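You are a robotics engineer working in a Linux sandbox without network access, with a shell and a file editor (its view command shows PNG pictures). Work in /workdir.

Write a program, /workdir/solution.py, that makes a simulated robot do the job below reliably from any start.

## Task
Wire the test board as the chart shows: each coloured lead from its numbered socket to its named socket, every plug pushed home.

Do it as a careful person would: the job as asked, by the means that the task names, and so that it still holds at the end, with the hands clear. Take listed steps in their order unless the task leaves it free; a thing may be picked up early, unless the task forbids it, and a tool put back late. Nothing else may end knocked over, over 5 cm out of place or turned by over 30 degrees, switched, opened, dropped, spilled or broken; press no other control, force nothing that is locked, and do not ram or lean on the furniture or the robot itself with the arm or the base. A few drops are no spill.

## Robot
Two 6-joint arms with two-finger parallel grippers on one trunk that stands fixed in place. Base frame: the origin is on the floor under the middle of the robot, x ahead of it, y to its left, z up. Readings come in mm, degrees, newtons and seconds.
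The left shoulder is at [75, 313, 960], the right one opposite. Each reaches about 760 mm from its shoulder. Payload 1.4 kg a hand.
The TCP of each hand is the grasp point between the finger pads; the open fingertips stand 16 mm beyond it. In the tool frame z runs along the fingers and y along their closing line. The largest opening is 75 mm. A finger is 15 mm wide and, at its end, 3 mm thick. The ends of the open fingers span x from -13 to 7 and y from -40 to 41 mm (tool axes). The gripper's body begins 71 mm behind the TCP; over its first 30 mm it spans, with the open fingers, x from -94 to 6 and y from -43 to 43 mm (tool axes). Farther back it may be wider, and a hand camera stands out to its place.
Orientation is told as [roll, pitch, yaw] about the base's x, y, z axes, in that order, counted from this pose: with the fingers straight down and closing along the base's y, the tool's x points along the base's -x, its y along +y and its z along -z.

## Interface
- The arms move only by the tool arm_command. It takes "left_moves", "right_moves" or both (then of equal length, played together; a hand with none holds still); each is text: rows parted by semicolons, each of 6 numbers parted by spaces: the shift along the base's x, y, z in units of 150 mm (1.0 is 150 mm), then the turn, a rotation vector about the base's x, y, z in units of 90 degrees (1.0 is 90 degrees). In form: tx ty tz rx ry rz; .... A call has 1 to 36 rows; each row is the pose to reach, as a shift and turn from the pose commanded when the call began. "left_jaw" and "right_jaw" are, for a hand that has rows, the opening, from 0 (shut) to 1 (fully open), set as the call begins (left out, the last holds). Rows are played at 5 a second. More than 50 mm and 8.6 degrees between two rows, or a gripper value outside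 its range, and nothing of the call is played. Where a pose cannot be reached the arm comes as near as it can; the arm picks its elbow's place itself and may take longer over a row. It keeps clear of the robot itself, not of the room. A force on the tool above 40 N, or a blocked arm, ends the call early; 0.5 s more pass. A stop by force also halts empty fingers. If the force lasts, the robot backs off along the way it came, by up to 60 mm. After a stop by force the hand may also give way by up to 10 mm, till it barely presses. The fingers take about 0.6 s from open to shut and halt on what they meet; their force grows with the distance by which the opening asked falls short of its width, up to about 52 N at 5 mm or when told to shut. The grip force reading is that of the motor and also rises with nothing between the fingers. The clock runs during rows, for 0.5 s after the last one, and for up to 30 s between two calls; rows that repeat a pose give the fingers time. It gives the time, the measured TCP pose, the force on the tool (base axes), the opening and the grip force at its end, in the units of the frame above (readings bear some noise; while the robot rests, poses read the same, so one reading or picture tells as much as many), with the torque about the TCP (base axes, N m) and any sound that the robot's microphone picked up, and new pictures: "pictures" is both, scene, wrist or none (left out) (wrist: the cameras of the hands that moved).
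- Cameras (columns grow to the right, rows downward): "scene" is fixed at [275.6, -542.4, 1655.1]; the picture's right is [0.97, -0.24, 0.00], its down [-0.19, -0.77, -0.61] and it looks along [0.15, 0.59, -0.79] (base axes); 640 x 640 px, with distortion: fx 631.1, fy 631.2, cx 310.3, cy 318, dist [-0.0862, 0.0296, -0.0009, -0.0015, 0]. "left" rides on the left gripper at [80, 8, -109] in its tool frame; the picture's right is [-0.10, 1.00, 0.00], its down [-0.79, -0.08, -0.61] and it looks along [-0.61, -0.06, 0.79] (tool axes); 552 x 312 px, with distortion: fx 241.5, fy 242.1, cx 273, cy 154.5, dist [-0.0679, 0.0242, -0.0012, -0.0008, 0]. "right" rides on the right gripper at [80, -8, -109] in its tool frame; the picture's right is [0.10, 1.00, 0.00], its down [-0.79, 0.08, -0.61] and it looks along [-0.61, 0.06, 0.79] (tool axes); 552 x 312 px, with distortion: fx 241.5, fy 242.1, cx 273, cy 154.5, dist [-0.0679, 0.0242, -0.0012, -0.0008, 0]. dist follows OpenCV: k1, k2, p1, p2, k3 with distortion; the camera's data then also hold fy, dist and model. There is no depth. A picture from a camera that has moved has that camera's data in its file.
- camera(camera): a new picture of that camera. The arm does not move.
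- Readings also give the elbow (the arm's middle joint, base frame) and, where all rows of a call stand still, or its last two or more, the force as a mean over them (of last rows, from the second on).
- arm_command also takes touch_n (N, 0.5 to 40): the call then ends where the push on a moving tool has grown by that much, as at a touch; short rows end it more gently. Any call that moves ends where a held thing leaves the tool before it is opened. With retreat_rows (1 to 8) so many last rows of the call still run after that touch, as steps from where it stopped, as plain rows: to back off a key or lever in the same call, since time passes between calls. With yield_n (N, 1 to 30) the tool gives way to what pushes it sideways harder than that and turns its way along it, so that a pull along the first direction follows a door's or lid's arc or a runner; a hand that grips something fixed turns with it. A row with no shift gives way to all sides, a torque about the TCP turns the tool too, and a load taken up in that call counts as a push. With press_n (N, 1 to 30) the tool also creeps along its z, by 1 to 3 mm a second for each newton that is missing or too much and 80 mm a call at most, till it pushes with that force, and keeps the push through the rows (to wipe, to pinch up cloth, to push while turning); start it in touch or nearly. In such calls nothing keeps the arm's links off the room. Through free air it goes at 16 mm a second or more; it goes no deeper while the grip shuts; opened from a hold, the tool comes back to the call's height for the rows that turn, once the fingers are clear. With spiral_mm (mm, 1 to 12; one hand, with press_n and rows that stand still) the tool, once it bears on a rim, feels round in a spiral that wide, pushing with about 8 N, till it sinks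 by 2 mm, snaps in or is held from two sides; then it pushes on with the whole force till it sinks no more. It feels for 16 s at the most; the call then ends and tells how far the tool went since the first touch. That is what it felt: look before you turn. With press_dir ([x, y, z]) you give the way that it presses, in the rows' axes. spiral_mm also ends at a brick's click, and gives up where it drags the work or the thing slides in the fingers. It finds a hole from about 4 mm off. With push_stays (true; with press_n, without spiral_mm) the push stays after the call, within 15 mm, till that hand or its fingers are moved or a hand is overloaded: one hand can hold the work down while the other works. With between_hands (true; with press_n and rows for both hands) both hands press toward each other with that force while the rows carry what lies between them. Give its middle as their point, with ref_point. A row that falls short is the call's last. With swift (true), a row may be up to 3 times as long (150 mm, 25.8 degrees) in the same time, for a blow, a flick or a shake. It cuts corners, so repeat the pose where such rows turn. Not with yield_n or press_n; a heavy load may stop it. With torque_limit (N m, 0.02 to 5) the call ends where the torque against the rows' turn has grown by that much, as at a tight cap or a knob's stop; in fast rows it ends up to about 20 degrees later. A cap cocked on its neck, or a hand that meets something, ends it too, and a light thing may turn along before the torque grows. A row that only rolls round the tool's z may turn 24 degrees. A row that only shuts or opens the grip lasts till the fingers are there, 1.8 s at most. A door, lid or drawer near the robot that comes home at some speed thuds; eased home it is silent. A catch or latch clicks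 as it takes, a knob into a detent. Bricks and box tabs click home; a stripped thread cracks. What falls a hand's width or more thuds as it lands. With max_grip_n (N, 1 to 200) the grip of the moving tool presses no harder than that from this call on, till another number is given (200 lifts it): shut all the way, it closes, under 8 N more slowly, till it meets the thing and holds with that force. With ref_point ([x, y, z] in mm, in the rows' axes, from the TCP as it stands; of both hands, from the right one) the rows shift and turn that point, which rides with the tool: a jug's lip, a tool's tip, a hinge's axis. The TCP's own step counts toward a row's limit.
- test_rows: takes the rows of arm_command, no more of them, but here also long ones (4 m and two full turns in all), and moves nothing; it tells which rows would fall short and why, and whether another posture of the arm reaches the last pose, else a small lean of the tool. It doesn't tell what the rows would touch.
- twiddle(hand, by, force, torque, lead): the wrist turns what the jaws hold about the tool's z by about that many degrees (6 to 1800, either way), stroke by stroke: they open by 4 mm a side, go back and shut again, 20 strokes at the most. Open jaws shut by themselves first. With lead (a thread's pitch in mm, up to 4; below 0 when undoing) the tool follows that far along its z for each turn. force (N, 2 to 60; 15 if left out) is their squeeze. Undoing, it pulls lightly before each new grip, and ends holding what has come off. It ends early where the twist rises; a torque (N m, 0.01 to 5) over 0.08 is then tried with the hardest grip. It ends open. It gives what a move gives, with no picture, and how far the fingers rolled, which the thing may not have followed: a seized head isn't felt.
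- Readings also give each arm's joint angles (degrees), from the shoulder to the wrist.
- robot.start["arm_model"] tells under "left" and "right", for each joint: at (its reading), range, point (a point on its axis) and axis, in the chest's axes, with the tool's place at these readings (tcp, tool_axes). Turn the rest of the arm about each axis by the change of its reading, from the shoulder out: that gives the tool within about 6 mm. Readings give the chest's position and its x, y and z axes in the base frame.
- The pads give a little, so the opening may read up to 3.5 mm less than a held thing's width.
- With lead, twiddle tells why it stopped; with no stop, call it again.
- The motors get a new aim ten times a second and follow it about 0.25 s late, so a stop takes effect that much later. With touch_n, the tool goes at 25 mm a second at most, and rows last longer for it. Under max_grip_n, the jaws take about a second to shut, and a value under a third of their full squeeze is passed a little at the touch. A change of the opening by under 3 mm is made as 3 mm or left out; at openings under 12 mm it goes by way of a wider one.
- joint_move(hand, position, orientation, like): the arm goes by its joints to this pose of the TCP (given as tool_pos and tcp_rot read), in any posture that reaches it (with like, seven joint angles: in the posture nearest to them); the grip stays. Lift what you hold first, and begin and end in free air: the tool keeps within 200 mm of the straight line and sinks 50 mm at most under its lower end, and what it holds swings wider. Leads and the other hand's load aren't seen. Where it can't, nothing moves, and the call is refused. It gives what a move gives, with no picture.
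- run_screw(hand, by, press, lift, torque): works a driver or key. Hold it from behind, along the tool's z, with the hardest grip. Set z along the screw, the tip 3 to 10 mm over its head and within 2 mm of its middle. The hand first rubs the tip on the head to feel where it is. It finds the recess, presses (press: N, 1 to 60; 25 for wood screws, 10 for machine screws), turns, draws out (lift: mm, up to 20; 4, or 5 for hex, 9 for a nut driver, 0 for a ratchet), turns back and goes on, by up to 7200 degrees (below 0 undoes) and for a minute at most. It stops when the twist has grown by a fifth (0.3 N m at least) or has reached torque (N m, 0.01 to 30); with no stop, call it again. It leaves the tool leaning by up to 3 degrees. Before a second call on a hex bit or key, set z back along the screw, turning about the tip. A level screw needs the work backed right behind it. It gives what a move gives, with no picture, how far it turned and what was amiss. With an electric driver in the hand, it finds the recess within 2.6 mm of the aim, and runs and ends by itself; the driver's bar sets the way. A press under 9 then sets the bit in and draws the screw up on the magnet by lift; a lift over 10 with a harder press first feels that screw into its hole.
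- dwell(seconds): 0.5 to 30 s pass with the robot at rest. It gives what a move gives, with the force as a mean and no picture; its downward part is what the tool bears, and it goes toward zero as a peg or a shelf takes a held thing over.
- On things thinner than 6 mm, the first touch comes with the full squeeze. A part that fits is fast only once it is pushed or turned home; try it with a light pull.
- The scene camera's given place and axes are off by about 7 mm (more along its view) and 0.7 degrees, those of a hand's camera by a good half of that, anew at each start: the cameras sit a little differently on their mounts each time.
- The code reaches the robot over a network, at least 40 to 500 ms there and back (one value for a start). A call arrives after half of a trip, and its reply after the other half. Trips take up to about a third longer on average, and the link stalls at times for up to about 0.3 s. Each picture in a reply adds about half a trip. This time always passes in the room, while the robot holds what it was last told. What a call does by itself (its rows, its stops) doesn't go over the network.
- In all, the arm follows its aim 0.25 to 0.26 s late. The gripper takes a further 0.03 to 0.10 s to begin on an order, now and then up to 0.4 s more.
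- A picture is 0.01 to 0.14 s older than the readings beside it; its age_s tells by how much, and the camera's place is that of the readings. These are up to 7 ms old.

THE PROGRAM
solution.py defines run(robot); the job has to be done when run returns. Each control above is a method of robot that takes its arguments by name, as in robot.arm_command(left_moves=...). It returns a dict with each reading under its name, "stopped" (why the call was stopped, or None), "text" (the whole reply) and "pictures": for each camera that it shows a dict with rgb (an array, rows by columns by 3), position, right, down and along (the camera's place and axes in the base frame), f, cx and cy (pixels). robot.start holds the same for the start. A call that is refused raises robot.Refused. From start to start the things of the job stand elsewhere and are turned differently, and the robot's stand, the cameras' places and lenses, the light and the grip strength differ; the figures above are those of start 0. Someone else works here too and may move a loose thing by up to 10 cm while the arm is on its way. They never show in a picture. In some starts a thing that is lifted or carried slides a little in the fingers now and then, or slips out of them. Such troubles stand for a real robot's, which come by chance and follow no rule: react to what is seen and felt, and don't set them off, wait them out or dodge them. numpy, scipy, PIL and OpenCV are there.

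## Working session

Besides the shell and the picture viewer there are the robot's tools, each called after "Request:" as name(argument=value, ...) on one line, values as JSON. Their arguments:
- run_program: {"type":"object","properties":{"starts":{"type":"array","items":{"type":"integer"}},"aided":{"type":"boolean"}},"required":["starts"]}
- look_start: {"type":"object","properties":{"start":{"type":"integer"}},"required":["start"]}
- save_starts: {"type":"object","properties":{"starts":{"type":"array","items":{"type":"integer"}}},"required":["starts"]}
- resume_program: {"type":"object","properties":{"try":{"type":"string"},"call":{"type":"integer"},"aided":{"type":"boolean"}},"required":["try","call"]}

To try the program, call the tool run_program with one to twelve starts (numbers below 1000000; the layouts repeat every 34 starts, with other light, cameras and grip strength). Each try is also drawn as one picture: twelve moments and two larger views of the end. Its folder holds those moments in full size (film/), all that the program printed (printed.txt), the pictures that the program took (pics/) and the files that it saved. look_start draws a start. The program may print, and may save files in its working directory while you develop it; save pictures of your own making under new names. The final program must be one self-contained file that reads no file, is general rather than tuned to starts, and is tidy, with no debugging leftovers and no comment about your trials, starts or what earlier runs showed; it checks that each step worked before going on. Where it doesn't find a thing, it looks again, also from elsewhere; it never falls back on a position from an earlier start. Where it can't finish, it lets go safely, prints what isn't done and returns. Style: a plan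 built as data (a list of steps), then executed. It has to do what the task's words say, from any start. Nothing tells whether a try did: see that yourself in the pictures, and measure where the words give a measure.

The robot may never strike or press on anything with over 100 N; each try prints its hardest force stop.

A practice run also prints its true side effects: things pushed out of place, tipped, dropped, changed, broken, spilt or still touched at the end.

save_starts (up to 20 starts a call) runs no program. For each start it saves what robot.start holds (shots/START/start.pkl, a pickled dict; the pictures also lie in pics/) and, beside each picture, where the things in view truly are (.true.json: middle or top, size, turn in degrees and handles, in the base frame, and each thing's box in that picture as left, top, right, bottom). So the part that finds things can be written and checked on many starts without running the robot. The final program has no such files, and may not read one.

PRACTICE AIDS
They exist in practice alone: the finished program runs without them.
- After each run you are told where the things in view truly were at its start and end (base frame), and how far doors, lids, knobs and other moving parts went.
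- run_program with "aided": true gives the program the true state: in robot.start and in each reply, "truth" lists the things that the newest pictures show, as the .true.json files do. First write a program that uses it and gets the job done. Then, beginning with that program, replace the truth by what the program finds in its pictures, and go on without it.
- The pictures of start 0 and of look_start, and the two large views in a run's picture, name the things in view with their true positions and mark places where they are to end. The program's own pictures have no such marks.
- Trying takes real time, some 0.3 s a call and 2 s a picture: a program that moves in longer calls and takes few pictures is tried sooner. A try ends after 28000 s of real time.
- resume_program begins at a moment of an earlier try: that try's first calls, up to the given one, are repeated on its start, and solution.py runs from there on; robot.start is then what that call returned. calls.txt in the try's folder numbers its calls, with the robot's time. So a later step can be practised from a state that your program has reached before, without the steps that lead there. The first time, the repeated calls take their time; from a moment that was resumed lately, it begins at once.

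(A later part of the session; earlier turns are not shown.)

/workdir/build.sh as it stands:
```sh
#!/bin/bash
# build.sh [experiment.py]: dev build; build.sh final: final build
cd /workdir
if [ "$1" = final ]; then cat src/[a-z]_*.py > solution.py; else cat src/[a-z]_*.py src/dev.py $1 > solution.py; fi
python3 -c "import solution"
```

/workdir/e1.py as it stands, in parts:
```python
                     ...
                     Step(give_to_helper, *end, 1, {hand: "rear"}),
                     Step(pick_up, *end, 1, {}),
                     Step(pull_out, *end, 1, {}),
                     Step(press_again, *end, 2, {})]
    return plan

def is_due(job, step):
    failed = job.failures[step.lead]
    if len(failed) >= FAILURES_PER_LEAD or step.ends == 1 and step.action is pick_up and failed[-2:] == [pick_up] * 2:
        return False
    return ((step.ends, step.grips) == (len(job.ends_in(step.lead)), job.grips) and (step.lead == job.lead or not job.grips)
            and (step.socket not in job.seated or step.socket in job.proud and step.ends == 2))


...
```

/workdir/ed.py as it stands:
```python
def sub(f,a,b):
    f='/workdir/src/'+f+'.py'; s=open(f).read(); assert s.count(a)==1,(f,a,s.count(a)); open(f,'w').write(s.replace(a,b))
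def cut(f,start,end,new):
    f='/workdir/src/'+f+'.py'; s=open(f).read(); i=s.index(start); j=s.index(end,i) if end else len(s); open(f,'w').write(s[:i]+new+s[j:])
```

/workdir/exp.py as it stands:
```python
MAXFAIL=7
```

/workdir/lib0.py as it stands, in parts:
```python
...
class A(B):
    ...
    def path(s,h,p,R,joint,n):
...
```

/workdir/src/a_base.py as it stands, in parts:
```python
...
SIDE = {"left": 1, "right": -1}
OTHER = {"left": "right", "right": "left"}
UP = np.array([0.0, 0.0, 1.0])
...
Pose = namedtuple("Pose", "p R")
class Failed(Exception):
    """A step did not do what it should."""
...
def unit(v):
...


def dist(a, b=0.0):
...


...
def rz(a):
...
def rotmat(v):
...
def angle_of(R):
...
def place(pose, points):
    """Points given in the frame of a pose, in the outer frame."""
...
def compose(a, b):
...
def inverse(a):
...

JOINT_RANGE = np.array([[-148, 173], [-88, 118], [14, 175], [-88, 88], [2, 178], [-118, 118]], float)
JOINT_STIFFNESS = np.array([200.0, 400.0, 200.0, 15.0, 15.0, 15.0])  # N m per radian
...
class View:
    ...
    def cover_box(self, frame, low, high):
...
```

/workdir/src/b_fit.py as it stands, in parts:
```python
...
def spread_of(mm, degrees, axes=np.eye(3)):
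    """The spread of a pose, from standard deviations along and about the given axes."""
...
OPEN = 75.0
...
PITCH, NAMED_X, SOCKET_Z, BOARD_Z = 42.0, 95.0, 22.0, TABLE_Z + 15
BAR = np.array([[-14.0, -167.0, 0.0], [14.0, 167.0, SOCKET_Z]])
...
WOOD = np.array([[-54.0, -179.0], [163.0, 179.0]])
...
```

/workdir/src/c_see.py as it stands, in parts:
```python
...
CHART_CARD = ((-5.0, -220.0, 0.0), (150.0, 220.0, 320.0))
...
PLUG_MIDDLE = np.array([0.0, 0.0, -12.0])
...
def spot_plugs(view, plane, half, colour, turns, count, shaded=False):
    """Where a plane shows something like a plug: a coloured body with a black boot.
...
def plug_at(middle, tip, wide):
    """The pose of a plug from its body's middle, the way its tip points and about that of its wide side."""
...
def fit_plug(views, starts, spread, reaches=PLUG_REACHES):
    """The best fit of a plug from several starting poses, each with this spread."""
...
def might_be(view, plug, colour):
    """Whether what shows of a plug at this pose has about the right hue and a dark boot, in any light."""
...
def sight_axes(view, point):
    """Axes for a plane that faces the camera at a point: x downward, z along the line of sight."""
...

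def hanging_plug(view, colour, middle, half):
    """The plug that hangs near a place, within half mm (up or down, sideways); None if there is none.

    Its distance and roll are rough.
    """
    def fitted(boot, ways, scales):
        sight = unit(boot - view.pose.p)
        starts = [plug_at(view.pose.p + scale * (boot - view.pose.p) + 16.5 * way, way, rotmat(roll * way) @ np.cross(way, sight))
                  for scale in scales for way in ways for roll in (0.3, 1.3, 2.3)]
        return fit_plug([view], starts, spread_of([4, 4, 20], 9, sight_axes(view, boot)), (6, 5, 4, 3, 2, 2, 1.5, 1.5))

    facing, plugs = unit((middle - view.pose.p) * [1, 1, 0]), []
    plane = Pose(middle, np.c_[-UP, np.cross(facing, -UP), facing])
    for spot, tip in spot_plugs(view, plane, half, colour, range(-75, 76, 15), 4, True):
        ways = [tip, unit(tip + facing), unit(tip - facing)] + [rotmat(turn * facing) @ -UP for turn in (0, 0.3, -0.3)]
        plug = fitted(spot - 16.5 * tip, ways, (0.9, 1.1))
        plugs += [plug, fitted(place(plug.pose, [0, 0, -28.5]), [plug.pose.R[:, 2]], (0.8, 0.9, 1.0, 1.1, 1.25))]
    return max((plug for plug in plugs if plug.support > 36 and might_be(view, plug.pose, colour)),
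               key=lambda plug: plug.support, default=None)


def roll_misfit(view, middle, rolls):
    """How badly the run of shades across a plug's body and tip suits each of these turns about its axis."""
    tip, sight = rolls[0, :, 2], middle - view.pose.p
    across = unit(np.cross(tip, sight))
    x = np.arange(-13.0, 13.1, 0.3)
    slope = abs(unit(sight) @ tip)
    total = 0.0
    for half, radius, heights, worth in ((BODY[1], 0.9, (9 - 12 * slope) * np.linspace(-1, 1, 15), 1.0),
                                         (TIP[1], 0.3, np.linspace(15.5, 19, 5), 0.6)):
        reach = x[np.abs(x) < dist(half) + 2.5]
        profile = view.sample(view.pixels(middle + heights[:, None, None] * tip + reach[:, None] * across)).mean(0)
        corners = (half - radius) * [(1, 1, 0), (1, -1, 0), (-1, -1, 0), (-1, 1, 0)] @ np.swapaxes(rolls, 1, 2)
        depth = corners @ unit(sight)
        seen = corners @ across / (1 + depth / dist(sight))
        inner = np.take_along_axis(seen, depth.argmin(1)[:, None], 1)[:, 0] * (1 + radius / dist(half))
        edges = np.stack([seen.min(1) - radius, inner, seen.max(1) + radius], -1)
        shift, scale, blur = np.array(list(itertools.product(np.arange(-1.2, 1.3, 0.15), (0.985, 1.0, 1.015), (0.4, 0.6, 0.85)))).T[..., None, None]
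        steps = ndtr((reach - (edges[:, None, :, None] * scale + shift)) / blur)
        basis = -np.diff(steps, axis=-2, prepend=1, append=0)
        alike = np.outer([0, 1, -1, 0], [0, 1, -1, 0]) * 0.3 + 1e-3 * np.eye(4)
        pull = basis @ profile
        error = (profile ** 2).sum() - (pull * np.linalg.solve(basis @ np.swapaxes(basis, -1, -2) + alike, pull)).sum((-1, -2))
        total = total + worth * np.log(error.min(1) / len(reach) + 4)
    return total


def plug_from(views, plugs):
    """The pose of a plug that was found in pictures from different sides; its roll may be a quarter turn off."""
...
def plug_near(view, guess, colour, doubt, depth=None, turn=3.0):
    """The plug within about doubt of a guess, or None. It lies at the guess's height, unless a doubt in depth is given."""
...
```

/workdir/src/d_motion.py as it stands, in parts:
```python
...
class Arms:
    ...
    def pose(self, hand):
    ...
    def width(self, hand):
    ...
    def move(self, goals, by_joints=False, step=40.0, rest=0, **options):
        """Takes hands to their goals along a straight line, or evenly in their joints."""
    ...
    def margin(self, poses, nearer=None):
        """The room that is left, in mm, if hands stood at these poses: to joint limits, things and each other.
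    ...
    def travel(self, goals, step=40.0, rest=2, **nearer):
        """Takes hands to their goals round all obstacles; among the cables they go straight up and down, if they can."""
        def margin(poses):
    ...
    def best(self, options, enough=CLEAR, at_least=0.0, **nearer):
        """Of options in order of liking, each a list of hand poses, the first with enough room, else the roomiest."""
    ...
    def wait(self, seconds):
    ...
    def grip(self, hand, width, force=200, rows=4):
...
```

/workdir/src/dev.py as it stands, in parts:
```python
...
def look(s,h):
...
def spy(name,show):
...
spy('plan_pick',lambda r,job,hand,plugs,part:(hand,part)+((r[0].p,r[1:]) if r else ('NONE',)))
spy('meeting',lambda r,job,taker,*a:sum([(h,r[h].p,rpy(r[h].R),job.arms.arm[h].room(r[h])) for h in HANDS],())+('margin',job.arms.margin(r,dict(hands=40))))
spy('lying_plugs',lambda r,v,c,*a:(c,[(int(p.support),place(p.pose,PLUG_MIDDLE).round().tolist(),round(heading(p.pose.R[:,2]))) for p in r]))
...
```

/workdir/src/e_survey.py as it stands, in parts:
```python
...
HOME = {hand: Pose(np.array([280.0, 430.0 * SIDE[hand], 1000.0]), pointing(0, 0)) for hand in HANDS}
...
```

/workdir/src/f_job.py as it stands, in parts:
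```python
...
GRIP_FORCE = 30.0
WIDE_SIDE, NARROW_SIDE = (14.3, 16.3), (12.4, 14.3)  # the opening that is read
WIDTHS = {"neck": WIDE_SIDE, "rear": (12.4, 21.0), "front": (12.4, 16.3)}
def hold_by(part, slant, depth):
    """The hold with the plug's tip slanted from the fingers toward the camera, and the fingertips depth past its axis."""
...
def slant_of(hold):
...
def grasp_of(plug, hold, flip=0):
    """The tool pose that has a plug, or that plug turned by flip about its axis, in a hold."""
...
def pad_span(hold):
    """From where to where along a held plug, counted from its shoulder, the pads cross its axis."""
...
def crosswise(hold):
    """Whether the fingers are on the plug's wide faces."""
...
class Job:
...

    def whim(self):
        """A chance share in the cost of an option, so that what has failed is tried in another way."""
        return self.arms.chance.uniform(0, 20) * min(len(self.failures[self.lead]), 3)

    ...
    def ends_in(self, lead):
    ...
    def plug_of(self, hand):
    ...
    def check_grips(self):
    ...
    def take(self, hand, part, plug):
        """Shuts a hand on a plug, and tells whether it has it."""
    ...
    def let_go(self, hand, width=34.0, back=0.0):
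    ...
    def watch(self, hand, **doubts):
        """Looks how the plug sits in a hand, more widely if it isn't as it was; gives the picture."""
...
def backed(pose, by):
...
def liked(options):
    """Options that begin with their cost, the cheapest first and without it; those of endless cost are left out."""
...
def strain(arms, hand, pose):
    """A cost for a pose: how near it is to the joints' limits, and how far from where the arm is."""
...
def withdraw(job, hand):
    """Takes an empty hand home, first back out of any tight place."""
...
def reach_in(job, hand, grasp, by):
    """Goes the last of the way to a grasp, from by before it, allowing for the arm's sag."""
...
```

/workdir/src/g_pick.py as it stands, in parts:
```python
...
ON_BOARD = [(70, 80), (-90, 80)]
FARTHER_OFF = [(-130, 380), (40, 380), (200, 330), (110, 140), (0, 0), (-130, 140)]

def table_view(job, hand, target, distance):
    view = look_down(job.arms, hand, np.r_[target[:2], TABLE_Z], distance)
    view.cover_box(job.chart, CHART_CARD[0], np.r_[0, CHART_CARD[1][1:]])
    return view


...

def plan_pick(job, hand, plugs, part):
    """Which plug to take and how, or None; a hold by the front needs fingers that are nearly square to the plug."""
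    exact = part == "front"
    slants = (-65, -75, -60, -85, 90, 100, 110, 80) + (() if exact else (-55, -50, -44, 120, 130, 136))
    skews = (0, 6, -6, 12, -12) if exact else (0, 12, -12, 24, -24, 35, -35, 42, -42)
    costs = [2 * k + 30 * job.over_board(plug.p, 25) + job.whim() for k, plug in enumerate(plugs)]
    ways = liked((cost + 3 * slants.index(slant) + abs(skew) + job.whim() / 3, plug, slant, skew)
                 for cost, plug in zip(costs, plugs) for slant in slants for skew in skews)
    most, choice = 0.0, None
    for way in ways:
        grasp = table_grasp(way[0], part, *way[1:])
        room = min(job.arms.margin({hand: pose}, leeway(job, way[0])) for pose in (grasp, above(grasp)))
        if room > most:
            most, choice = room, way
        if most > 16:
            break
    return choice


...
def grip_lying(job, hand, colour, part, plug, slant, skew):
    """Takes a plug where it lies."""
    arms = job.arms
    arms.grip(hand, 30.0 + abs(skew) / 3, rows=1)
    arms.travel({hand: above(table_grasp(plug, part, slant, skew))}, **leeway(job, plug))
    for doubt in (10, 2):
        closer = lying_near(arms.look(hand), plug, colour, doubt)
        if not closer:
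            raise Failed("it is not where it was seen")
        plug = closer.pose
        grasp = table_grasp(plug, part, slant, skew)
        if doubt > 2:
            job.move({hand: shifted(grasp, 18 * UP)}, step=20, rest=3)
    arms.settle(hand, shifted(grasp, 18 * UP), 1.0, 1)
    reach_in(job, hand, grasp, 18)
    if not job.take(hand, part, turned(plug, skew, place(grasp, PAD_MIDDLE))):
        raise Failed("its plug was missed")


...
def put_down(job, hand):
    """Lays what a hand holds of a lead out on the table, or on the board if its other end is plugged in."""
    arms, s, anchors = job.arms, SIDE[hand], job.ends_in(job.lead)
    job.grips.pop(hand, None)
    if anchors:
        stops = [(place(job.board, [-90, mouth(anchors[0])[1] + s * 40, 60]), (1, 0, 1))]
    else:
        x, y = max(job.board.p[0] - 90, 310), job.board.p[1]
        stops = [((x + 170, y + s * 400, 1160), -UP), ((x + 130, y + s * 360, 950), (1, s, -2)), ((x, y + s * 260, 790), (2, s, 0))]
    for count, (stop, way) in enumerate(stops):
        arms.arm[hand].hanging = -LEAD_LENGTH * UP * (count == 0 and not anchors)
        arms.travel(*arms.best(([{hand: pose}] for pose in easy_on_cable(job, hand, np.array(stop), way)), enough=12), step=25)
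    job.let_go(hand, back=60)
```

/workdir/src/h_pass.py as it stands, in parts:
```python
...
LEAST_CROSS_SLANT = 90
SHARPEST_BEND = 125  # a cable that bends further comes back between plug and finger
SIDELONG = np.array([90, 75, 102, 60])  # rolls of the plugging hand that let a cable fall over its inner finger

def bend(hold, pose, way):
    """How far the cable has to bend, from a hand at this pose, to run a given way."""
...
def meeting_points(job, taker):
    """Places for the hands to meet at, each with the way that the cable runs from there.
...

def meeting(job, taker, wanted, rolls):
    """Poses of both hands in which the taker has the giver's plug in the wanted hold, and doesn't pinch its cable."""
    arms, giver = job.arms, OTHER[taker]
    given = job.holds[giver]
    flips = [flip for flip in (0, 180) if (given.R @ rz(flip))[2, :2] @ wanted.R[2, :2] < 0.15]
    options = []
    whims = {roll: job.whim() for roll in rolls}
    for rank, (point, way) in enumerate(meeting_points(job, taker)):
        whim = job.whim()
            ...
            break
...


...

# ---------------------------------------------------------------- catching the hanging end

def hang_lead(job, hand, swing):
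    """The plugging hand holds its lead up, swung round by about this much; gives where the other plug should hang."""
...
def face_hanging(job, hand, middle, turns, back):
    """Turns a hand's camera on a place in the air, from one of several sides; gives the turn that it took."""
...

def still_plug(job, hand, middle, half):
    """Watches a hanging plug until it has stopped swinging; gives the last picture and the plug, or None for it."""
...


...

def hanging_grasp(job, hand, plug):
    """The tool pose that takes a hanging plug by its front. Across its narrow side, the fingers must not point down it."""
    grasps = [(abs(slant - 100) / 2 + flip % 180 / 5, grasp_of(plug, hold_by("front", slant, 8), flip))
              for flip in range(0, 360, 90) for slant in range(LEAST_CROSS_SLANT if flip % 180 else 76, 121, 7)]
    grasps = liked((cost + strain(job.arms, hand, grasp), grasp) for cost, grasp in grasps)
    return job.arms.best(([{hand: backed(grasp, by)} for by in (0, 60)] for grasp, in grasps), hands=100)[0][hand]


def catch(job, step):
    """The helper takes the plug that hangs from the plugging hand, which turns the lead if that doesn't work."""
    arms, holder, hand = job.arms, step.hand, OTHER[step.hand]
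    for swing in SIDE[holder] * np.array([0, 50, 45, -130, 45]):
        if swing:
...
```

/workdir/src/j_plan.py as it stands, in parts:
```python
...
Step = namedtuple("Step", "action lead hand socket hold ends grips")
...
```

View /workdir/v/m1.png

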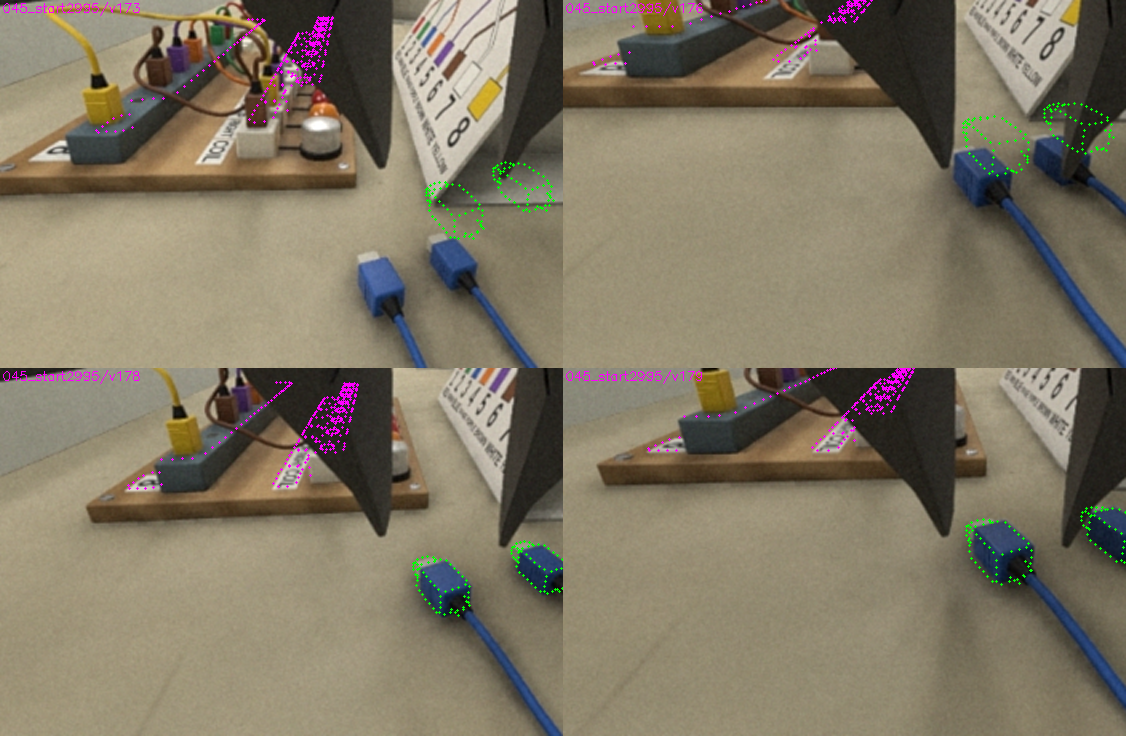

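```bash
cd /workdir; cat > /tmp/e.py <<'E'
import sys; sys.path.insert(0,'/workdir')
from ed import *
sub('a_base','''JOINT_RANGE = np.array([[-148, 173], [-88, 118], [14, 175],''','''# The elbow is kept from its last degrees: the readings of a straight arm are far off.
JOINT_RANGE = np.array([[-148, 173], [-88, 118], [27, 175],''')
# hand-over
cut('h_pass','def meeting(job','# ---------------------------------------------------------------- catching','''def meeting(job, taker, wanted):
    """Poses of both hands in which the taker has the giver's plug in the wanted hold, and doesn't pinch its cable.

    A lead that hangs free is always taken with the same roll: turning its plug over would curl the cable.
    """
    arms, giver = job.arms, OTHER[taker]
    given, wary = job.holds[giver], take_from_helper in job.failures[job.lead][-1:]
    flips = [flip for flip in (0, 180) if (given.R @ rz(flip))[2, :2] @ wanted.R[2, :2] < 0.15]
    rolls = {roll: job.whim() + 0.4 * abs(roll - 90 * SIDE[taker]) * (not job.ends_in(job.lead)) for roll in range(-105, 106, 15)}
    options = []
    for rank, (point, way) in enumerate(meeting_points(job, taker)):
        whim = job.whim()
        for turn, tilt, roll in itertools.product(range(-30, 91, 12), range(0, 121, 12), rolls):
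            grasp = facing(taker, point, turn, tilt, roll)
            sag, (ahead, aside, _) = bend(wanted, grasp, way), way @ grasp.R
            pinch = 50 * (abs(aside) > 0.55 and (ahead > 0.05 or wary))
            cost = 3 * rank + sag / 2 + pinch + whim + rolls[roll] + strain(arms, taker, grasp) if sag < SHARPEST_BEND else np.inf
            holds = [grasp_of(compose(grasp, wanted), given, flip) for flip in flips if cost < np.inf]
            options += [(cost + strain(arms, giver, hold), hold, grasp) for hold in holds]
        if sum(option[0] < 110 for option in options) > 30:
            break
    return arms.best(([{giver: hold, taker: backed(grasp, by)} for by in (0, 70)] for hold, grasp in liked(options)),
                     at_least=14, hands=30)[0]


def hand_over(job, taker, part, wanted):
    """One hand takes the plug that the other holds, which then lets go."""
    arms, giver = job.arms, OTHER[taker]
    job.watch(giver, across=1.5, along=3.0, slant=8.0)
    across, (rear, front) = crosswise(job.holds[giver]) != crosswise(wanted), pad_span(job.holds[giver])
    opening, away = 26.0 if across else 30.0, 1 if part == "neck" else -1
    clearance = np.clip(-rear - 7 + 1.5 * across, -1, 3) if part == "neck" else np.clip(front / 2 + 5, 0, 2)
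    wanted = backed(wanted, -away * clearance)
    arms.grip(taker, opening, rows=1)
    if job.ends_in(job.lead):
        job.travel({taker: HOME[taker]}, rest=0)
    poses = meeting(job, taker, wanted)
    if job.ends_in(job.lead):
        job.travel({giver: poses[giver]}, step=25, rest=0)
    job.travel({giver: poses[giver], taker: backed(poses[taker], 70)}, step=25)
    job.watch(giver, slant=4.0)
    more = 0.0
    for _ in range(2):
        plug = job.plug_of(giver)
        flip = min((0, 180), key=lambda flip: angle_of(grasp_of(plug, wanted, flip).R @ poses[taker].R.T))
        for doubt, depth, by in ((14, 4.0, 25), (3, 2.0, 0)):
            seen = plug_near(arms.look(taker), plug, job.lead.colour, doubt, depth, 2.0)
            if not seen:
                raise Failed("the plug was not seen in the other hand")
            plug = seen.pose
            grasp = grasp_of(backed(plug, away * more), wanted, flip)
            if by:
                job.move({taker: backed(grasp, by)}, step=20, rest=3)
        reach_in(job, taker, grasp, 25)
        if job.take(taker, part, plug):
            hanging = arms.arm[giver].hanging
            job.let_go(giver, opening, back=70)
            arms.arm[taker].hanging = hanging
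            return job.check_grips()
        more = 2.0 * (arms.width(taker) > ON_FINGERS) - 2.5 * (arms.width(taker) < WIDE_SIDE[0])
        job.let_go(taker, opening, back=60)
    raise Failed("the plug could not be handed over")


def give_to_helper(job, step):
    wanted = hold_by("front", 95, 6)
    hand_over(job, OTHER[step.hand], "front", Pose(wanted.p, wanted.R @ rz(90 * crosswise(job.holds[step.hand]))))


def take_from_helper(job, step):
    hand_over(job, step.hand, "neck", step.hold)
    job.watch(step.hand, across=1.0, along=3.0, slant=3.0)
    if job.ends_in(step.lead):
        job.travel({OTHER[step.hand]: HOME[OTHER[step.hand]]})


''')
sub('h_pass','''SIDELONG =''','''ON_FINGERS = 18.0  # a hand that shuts no further than this has met the other's fingers
SIDELONG =''')
sub('f_job','WIDE_SIDE, NARROW_SIDE = (14.3, 16.3), (12.4, 14.3)','WIDE_SIDE, NARROW_SIDE = (14.3, 15.85), (12.4, 14.3)')
# hanging
cut('c_see','def hanging_plug(','def roll_misfit','''def hanging_plug(view, colour, middle, half):
    """The plug that hangs near a place, within half mm (up or down, sideways); None if there is none.

    It mostly points down, but on a kinked cable any way. Its distance and roll are rough.
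    """
    def fitted(boot, ways, scales):
        sight = unit(boot - view.pose.p)
        starts = [plug_at(view.pose.p + scale * (boot - view.pose.p) + 16.5 * way, way, rotmat(roll * way) @ np.cross(way, sight))
                  for scale in scales for way in ways for roll in (0.3, 1.3, 2.3)]
        return fit_plug([view], starts, spread_of([4, 4, 20], 9, sight_axes(view, boot)), (6, 5, 4, 3, 2, 2, 1.5, 1.5))

    facing, plugs = unit((middle - view.pose.p) * [1, 1, 0]), []
    plane = Pose(middle, np.c_[-UP, np.cross(facing, -UP), facing])
    for turns, usual in ((range(-75, 76, 15), (0, 17, -17)), (range(-180, 180, 15), range(-120, 121, 24))):
        for spot, tip in spot_plugs(view, plane, half, colour, turns, 4, True):
            ways = [tip, unit(tip + facing), unit(tip - facing)] + [plane.R @ rz(turn)[:, 0] for turn in usual]
            plug = fitted(spot - 16.5 * tip, ways, (0.9, 1.1))
            plugs += [plug, fitted(place(plug.pose, [0, 0, -28.5]), [plug.pose.R[:, 2]], (0.8, 0.9, 1.0, 1.1, 1.25))]
        plugs = [plug for plug in plugs if plug.support > 36 and might_be(view, plug.pose, colour)]
        if any(plug.support > 60 and plug.pose.R[2, 2] < -0.7 for plug in plugs):
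            break
    return max(plugs, key=lambda plug: plug.support, default=None)


''')
cut('h_pass','def still_plug(','def hanging_grasp','''def look_for_hanging(job, hand, middle, half):
    """A new picture, and the hanging plug in it or None. The chart's white squares look much like a white plug."""
    view = job.arms.look(hand)
    if job.lead.colour == "white":
        job.cover_chart(view)
    return view, hanging_plug(view, job.lead.colour, middle, half)


def still_plug(job, hand, middle, half):
    """Watches a hanging plug until it has stopped swinging; gives the last picture and the plug, or None for it."""
    sights = []
    for count in range(14):
        view, plug = look_for_hanging(job, hand, middle, half)
        if not plug:
            break
        sights.append(unit(place(plug.pose, PLUG_MIDDLE) - view.pose.p))
        if count % 2 == 0:
            time.sleep(job.arms.chance.uniform(0, 0.4))
        elif dist(*sights[-2:]) * dist(plug.pose.p, view.pose.p) < 1.2:
            break
        else:
            job.arms.wait(5.0)
    return view, plug


def find_hanging(job, hand, middle):
    """Finds the hanging plug from two sides, whose lines of sight have to meet about under the other hand; else None."""
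    job.arms.grip(hand, OPEN, rows=1)
    for turns, higher, back in (((-30, 45), 15, 100), ((45, -30), 30, 130), ((5, 25), 110, 130)):
        first_turn = face_hanging(job, hand, middle + higher * UP, turns, back)
        view, first = still_plug(job, hand, middle + higher * UP, (0.7 * back, 0.45 * back))
        if not first:
            continue
        sight = place(first.pose, PLUG_MIDDLE) - view.pose.p
        far = dist((middle - view.pose.p)[:2])
        near = view.pose.p + sight * np.clip(dist(sight[:2]), far - 35, far + 35) / dist(sight[:2])
        face_hanging(job, hand, near, [turn for turn in (10, 20, 0, 45, -30) if abs(turn - first_turn) > 28], 55)
        other, second = look_for_hanging(job, hand, near, (30, 40))
        if second:
            plug = plug_from([view, other], [first.pose, second.pose])
            found = place(plug, PLUG_MIDDLE)
            if dist(np.cross(found - view.pose.p, unit(sight))) < 8 and dist((found - middle)[:2]) < 90:
                return plug
    return None


''')
cut('h_pass','def catch(job','','''def try_catch(job, hand, plug):
    """Goes for a hanging plug; tells whether the hand has it in a hold from which it can be handed over."""
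    arms, grasp = job.arms, hanging_grasp(job, hand, plug)
    if not grasp:
        return False
    arms.grip(hand, 40.0, rows=1)
    job.travel({hand: backed(grasp, 60)}, hands=25)
    job.move({hand: backed(grasp, 28)}, step=20, rest=3)
    closer = plug_near(arms.look(hand), plug, job.lead.colour, 6, 1.0)
    if not closer:
        return False
    reach_in(job, hand, compose(compose(closer.pose, inverse(plug)), grasp), 28)
    if not job.take(hand, "front", closer.pose):
        return False
    return not crosswise(job.holds[hand]) or slant_of(job.holds[hand]) > LEAST_CROSS_SLANT - 6


def catch(job, step):
    """The helper takes the plug that hangs from the plugging hand, which turns the lead if that doesn't work."""
    arms, holder, hand = job.arms, step.hand, OTHER[step.hand]
    for swing in SIDE[holder] * np.array([0, 50, 45, -130, 45]):
        plug = find_hanging(job, hand, hang_lead(job, holder, swing))
        if plug:
            arms.arm[holder].hanging = place(plug, PLUG_MIDDLE) - arms.pose(holder).p
            if try_catch(job, hand, plug):
                arms.arm[holder].hanging = np.zeros(3)
                return
        job.let_go(hand, 40.0, back=100)
        withdraw(job, hand)
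    raise Failed("the hanging plug could not be taken")
''')
cut('h_pass','def hanging_grasp','def try_catch','''def hanging_grasp(job, hand, plug):
    """The tool pose that takes a hanging plug by its front, or None. Across its narrow side, the fingers must not point down it."""
    arms = job.arms
    grasps = [(abs(slant - 100) / 2 + flip % 180 / 5, grasp_of(plug, hold_by("front", slant, 8), flip))
              for flip in range(0, 360, 90) for slant in range(LEAST_CROSS_SLANT if flip % 180 else 76, 121, 7)]
    grasps = liked((cost + strain(arms, hand, grasp), grasp) for cost, grasp in grasps)
    with suppress(Failed):
        return arms.best(([{hand: backed(grasp, by)} for by in (0, 60)] for grasp, in grasps
                          if arms.margin({hand: backed(grasp, 60)}, dict(hands=25)) > 0), hands=100)[0][hand]


''')
sub('f_job','''    def whim(self):''','''    def cover_chart(self, view):
        view.cover_box(self.chart, CHART_CARD[0], np.r_[0, CHART_CARD[1][1:]])

    def whim(self):''')
sub('g_pick','    view.cover_box(job.chart, CHART_CARD[0], np.r_[0, CHART_CARD[1][1:]])\n','    job.cover_chart(view)\n')
# picks by the board
sub('g_pick','''def plan_pick(''','''def opening_for(skew):
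    return 30.0 + abs(skew) / 3


def strikes_board(job, grasp, opening):
    """Whether the fingertips would come down on the board, or on what is built on it."""
    tips = [(x, side * (opening / 2 + out), z) for side in (1, -1) for x, z in ((5.5, 16), (-8, 16), (-15, 3)) for out in (-3, 5)]
    tips = place(compose(inverse(job.board), grasp), tips)
    return any(((tips[:, :2] > low).all(1) & (tips[:, :2] < high).all(1) & (tips[:, 2] < top - 3)).any()
               for low, high, top in BOARD_PARTS)


def plan_pick(''')
sub('g_pick','''        if room > most:
''','''        if room > most and not strikes_board(job, grasp, opening_for(way[2])):
''')
sub('g_pick','arms.grip(hand, 30.0 + abs(skew) / 3, rows=1)','arms.grip(hand, opening_for(skew), rows=1)')
sub('g_pick','''FARTHER_OFF =''','''BOARD_PARTS = [(*WOOD, 0.0), (*BAR[:, :2], SOCKET_Z), ((NAMED_X - 12, -165), (NAMED_X + 52, 165), SOCKET_Z)]  # corners and top
FARTHER_OFF =''')
sub('g_pick','((x + 130, y + s * 360, 950), (1, s, -2)), ((x, y + s * 260, 790), (2, s, 0))','((x + 90, y + s * 335, 970), (1, s, -2)),\n                 ((x, y + s * 250, 790), (2, s, 0))')
sub('j_plan','''                     Step(pick_up, *end, 1, {}),
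                     Step(pull_out, *end, 1, {}),
''','''                     Step(pull_out, *end, 1, {}),
                     Step(pick_up, *end, 1, {}),
''')
sub('j_plan','step.ends == 1 and step.action is pick_up and failed[-2:] == [pick_up] * 2','step.ends == 1 and not step.grips and failed[-2:] == [step.action] * 2')
sub('dev',"spy('meeting',lambda r,job,taker,*a:","spy('find_hanging',lambda r,*a:(r is not None,))\nspy('meeting',lambda r,job,taker,*a:")
E
python3 /tmp/e.py; grep -n "BOARD_PARTS =" -B2 -A2 src/g_pick.py; ./build.sh exp.py; ./K 045_start2994 248 100 'STEPF|held|hanging' 200; ./K 045_start2994 227 14 . 150
```

```text
5-BESIDE_BOARD = [(-130, 250), (20, 250), (170, 250)]
6-ON_BOARD = [(70, 80), (-90, 80)]
7:BOARD_PARTS = [(*WOOD, 0.0), (*BAR[:, :2], SOCKET_Z), ((NAMED_X - 12, -165), (NAMED_X + 52, 165), SOCKET_Z)]  # corners and top
8-FARTHER_OFF = [(-130, 380), (40, 380), (200, 330), (110, 140), (0, 0), (-130, 140)]
9-
hanging_plug exp [400.3 34.5 1006.1] 95.07 [474.2 44.5 1063.3]
hanging_plug exp [400.3 34.5 1006.1] 96.97 [473.9 44.3 1063.3]
hanging_plug exp [473.9 44.3 1063.3] 112.58 [461.8 46 1060.1]
hanging_plug exp [396 15.4 1005.9] 64.54 [442 61.3 1061.2]
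hanging_plug exp [396 15.4 1005.9] 71.93 [446.9 63.1 1062.8]
hanging_plug exp [446.9 63.1 1062.8] 102.65 [438.4 61.7 1058.9]
hanging_plug exp [403.5 -0 1011.9] 64.02 [491.6 99.2 1100.7]
hanging_plug exp [403.5 -0 1011.9] 65.81 [493.6 100.1 1101.7]
STEPFAIL catch orange no pose with room enough was found [catch find_hanging face_hanging best]
mv l [460.6 176.9 798.9] [-0.7 -26.5 1.9] err [2.3 1.9 -2.1] F [1.03 -0.38 0.37] w 27.6  [stops so far: 2 the hardest at 52 N]
mv l [461 176.9 799.4] [-0.8 -26.5 2] err [1.8 1.3 -2.7] F [0.81 -0.26 -2.18] w 27.6  [stops so far: 2 the hardest at 52 N]
mv l [461.8 177.6 799.7] [-0.9 -26.6 1.9] err [2.7 1.9 -2.4] F [1.16 -1.18 -0.03] w 15.2  [stops so far: 2 the hardest at 52 N]
mv l [462.9 178.2 800.3] [-1.3 -26.1 2.1] err [-4.4 2.1 -4.8] F [-6.06 1.12 -2.71] w 15.2  [stops so far: 2 the hardest at 52 N]
mv l [463.4 178 802.1] [-1.5 -26 2.3] err [-9.3 3.3 -8.6] F [-3.66 0.25 -8.9] w 15.2  [stops so far: 2 the hardest at 52 N]
mv l [464 177.6 804.9] [-1.4 -25.8 2.1] err [-14.1 4.1 -11.5] F [-2.1 0.67 -11.26] w 15.2  [stops so far: 2 the hardest at 52 N]
mv l [464 176.8 806.2] [-1.3 -25.8 2] err [-19.4 4.7 -16] F [-2.37 0.86 -12.14] w 15.2  [stops so far: 2 the hardest at 52 N]
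mv l [487.6 172.4 823.4] [-3 -31.6 3.3] err [-1.1 1.6 -4.8] F [0.68 -0.75 -2.57] w 15.2  [heard: pop stops so far: 2 the hardest at 52 N]
mv l [464.2 178.6 826.4] [-1 -26.4 2.1] err [2.4 1 -3.3] F [-3.3 0.8 0.2] w 15.2  [stops so far: 2 the hardest at 52 N]
mv l [465.6 179 884.6] [-0.9 -26.1 2.1] err [3.8 1.5 -5.1] F [0.2 0.7 -2.8] w 15.2  [stops so far: 2 the hardest at 52 N]
mv l [463.9 180.6 958.1] [-0.9 -26 2.1] err [2.2 3 -6.5] F [1.7 -0.3 -3.2] w 15.2  [stops so far: 2 the hardest at 52 N]
mv l [463.8 179.1 996.4] [-55.9 25.8 29.2] err [2 1.6 -3.6] F [0.31 0.16 1.47] w 15.2  [stops so far: 2 the hardest at 52 N]
mv l [465.2 177 1252] [-109.2 0.2 92.6] err [3.4 -0.6 -8] F [-2.83 1.31 -1.86] w 15.3  [stops so far: 2 the hardest at 52 N]
mv l [465.6 178.5 1254.4] [-109.9 -0.1 92.9] err [3.8 0.9 -5.6] F [0.9 -0.88 -1.66] w 15.2  [stops so far: 2 the hardest at 52 N]
```

```bash
cd /workdir && ls && wc -l src/*.py
```

```text
I
K
L
P.py
S
T.py
ba.py
ba_views.pkl
bak
boards.npy
build.sh
cal016.pkl
d1.txt
d2.txt
dry.py
e1.py
e2.py
ed.py
ev_cam.py
ev_cam2.py
ev_foot.py
ev_gape.py
ev_hang.py
ev_low.py
ev_pick.py
ev_pinch.py
ev_take.py
ev_take2.py
ev_take3.py
ev_take4.py
exp.py
exp_inject.py
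exp_wire.py
fails.py
firsts.py
gape.pkl
hang_test.py
ins.py
ins2.py
ins3.py
ins4.py
ins5.py
kin.py
lib0.py
m.py
mont.py
nf.py
paths.py
pics
runs
shots
show.sh
snaps.py
solution.py
src
start0
sweep.py
t.py
t1.py
t2.py
t3.py
t4.py
t5.py
touch_test.py
touches.py
tr.py
v
vm.py
   201 src/a_base.py
   281 src/b_fit.py
   289 src/c_see.py
   288 src/d_motion.py
   139 src/dev.py
   100 src/e_survey.py
   225 src/f_job.py
   227 src/g_pick.py
   222 src/h_pass.py
   295 src/i_plug.py
   130 src/j_plan.py
  2397 total
```

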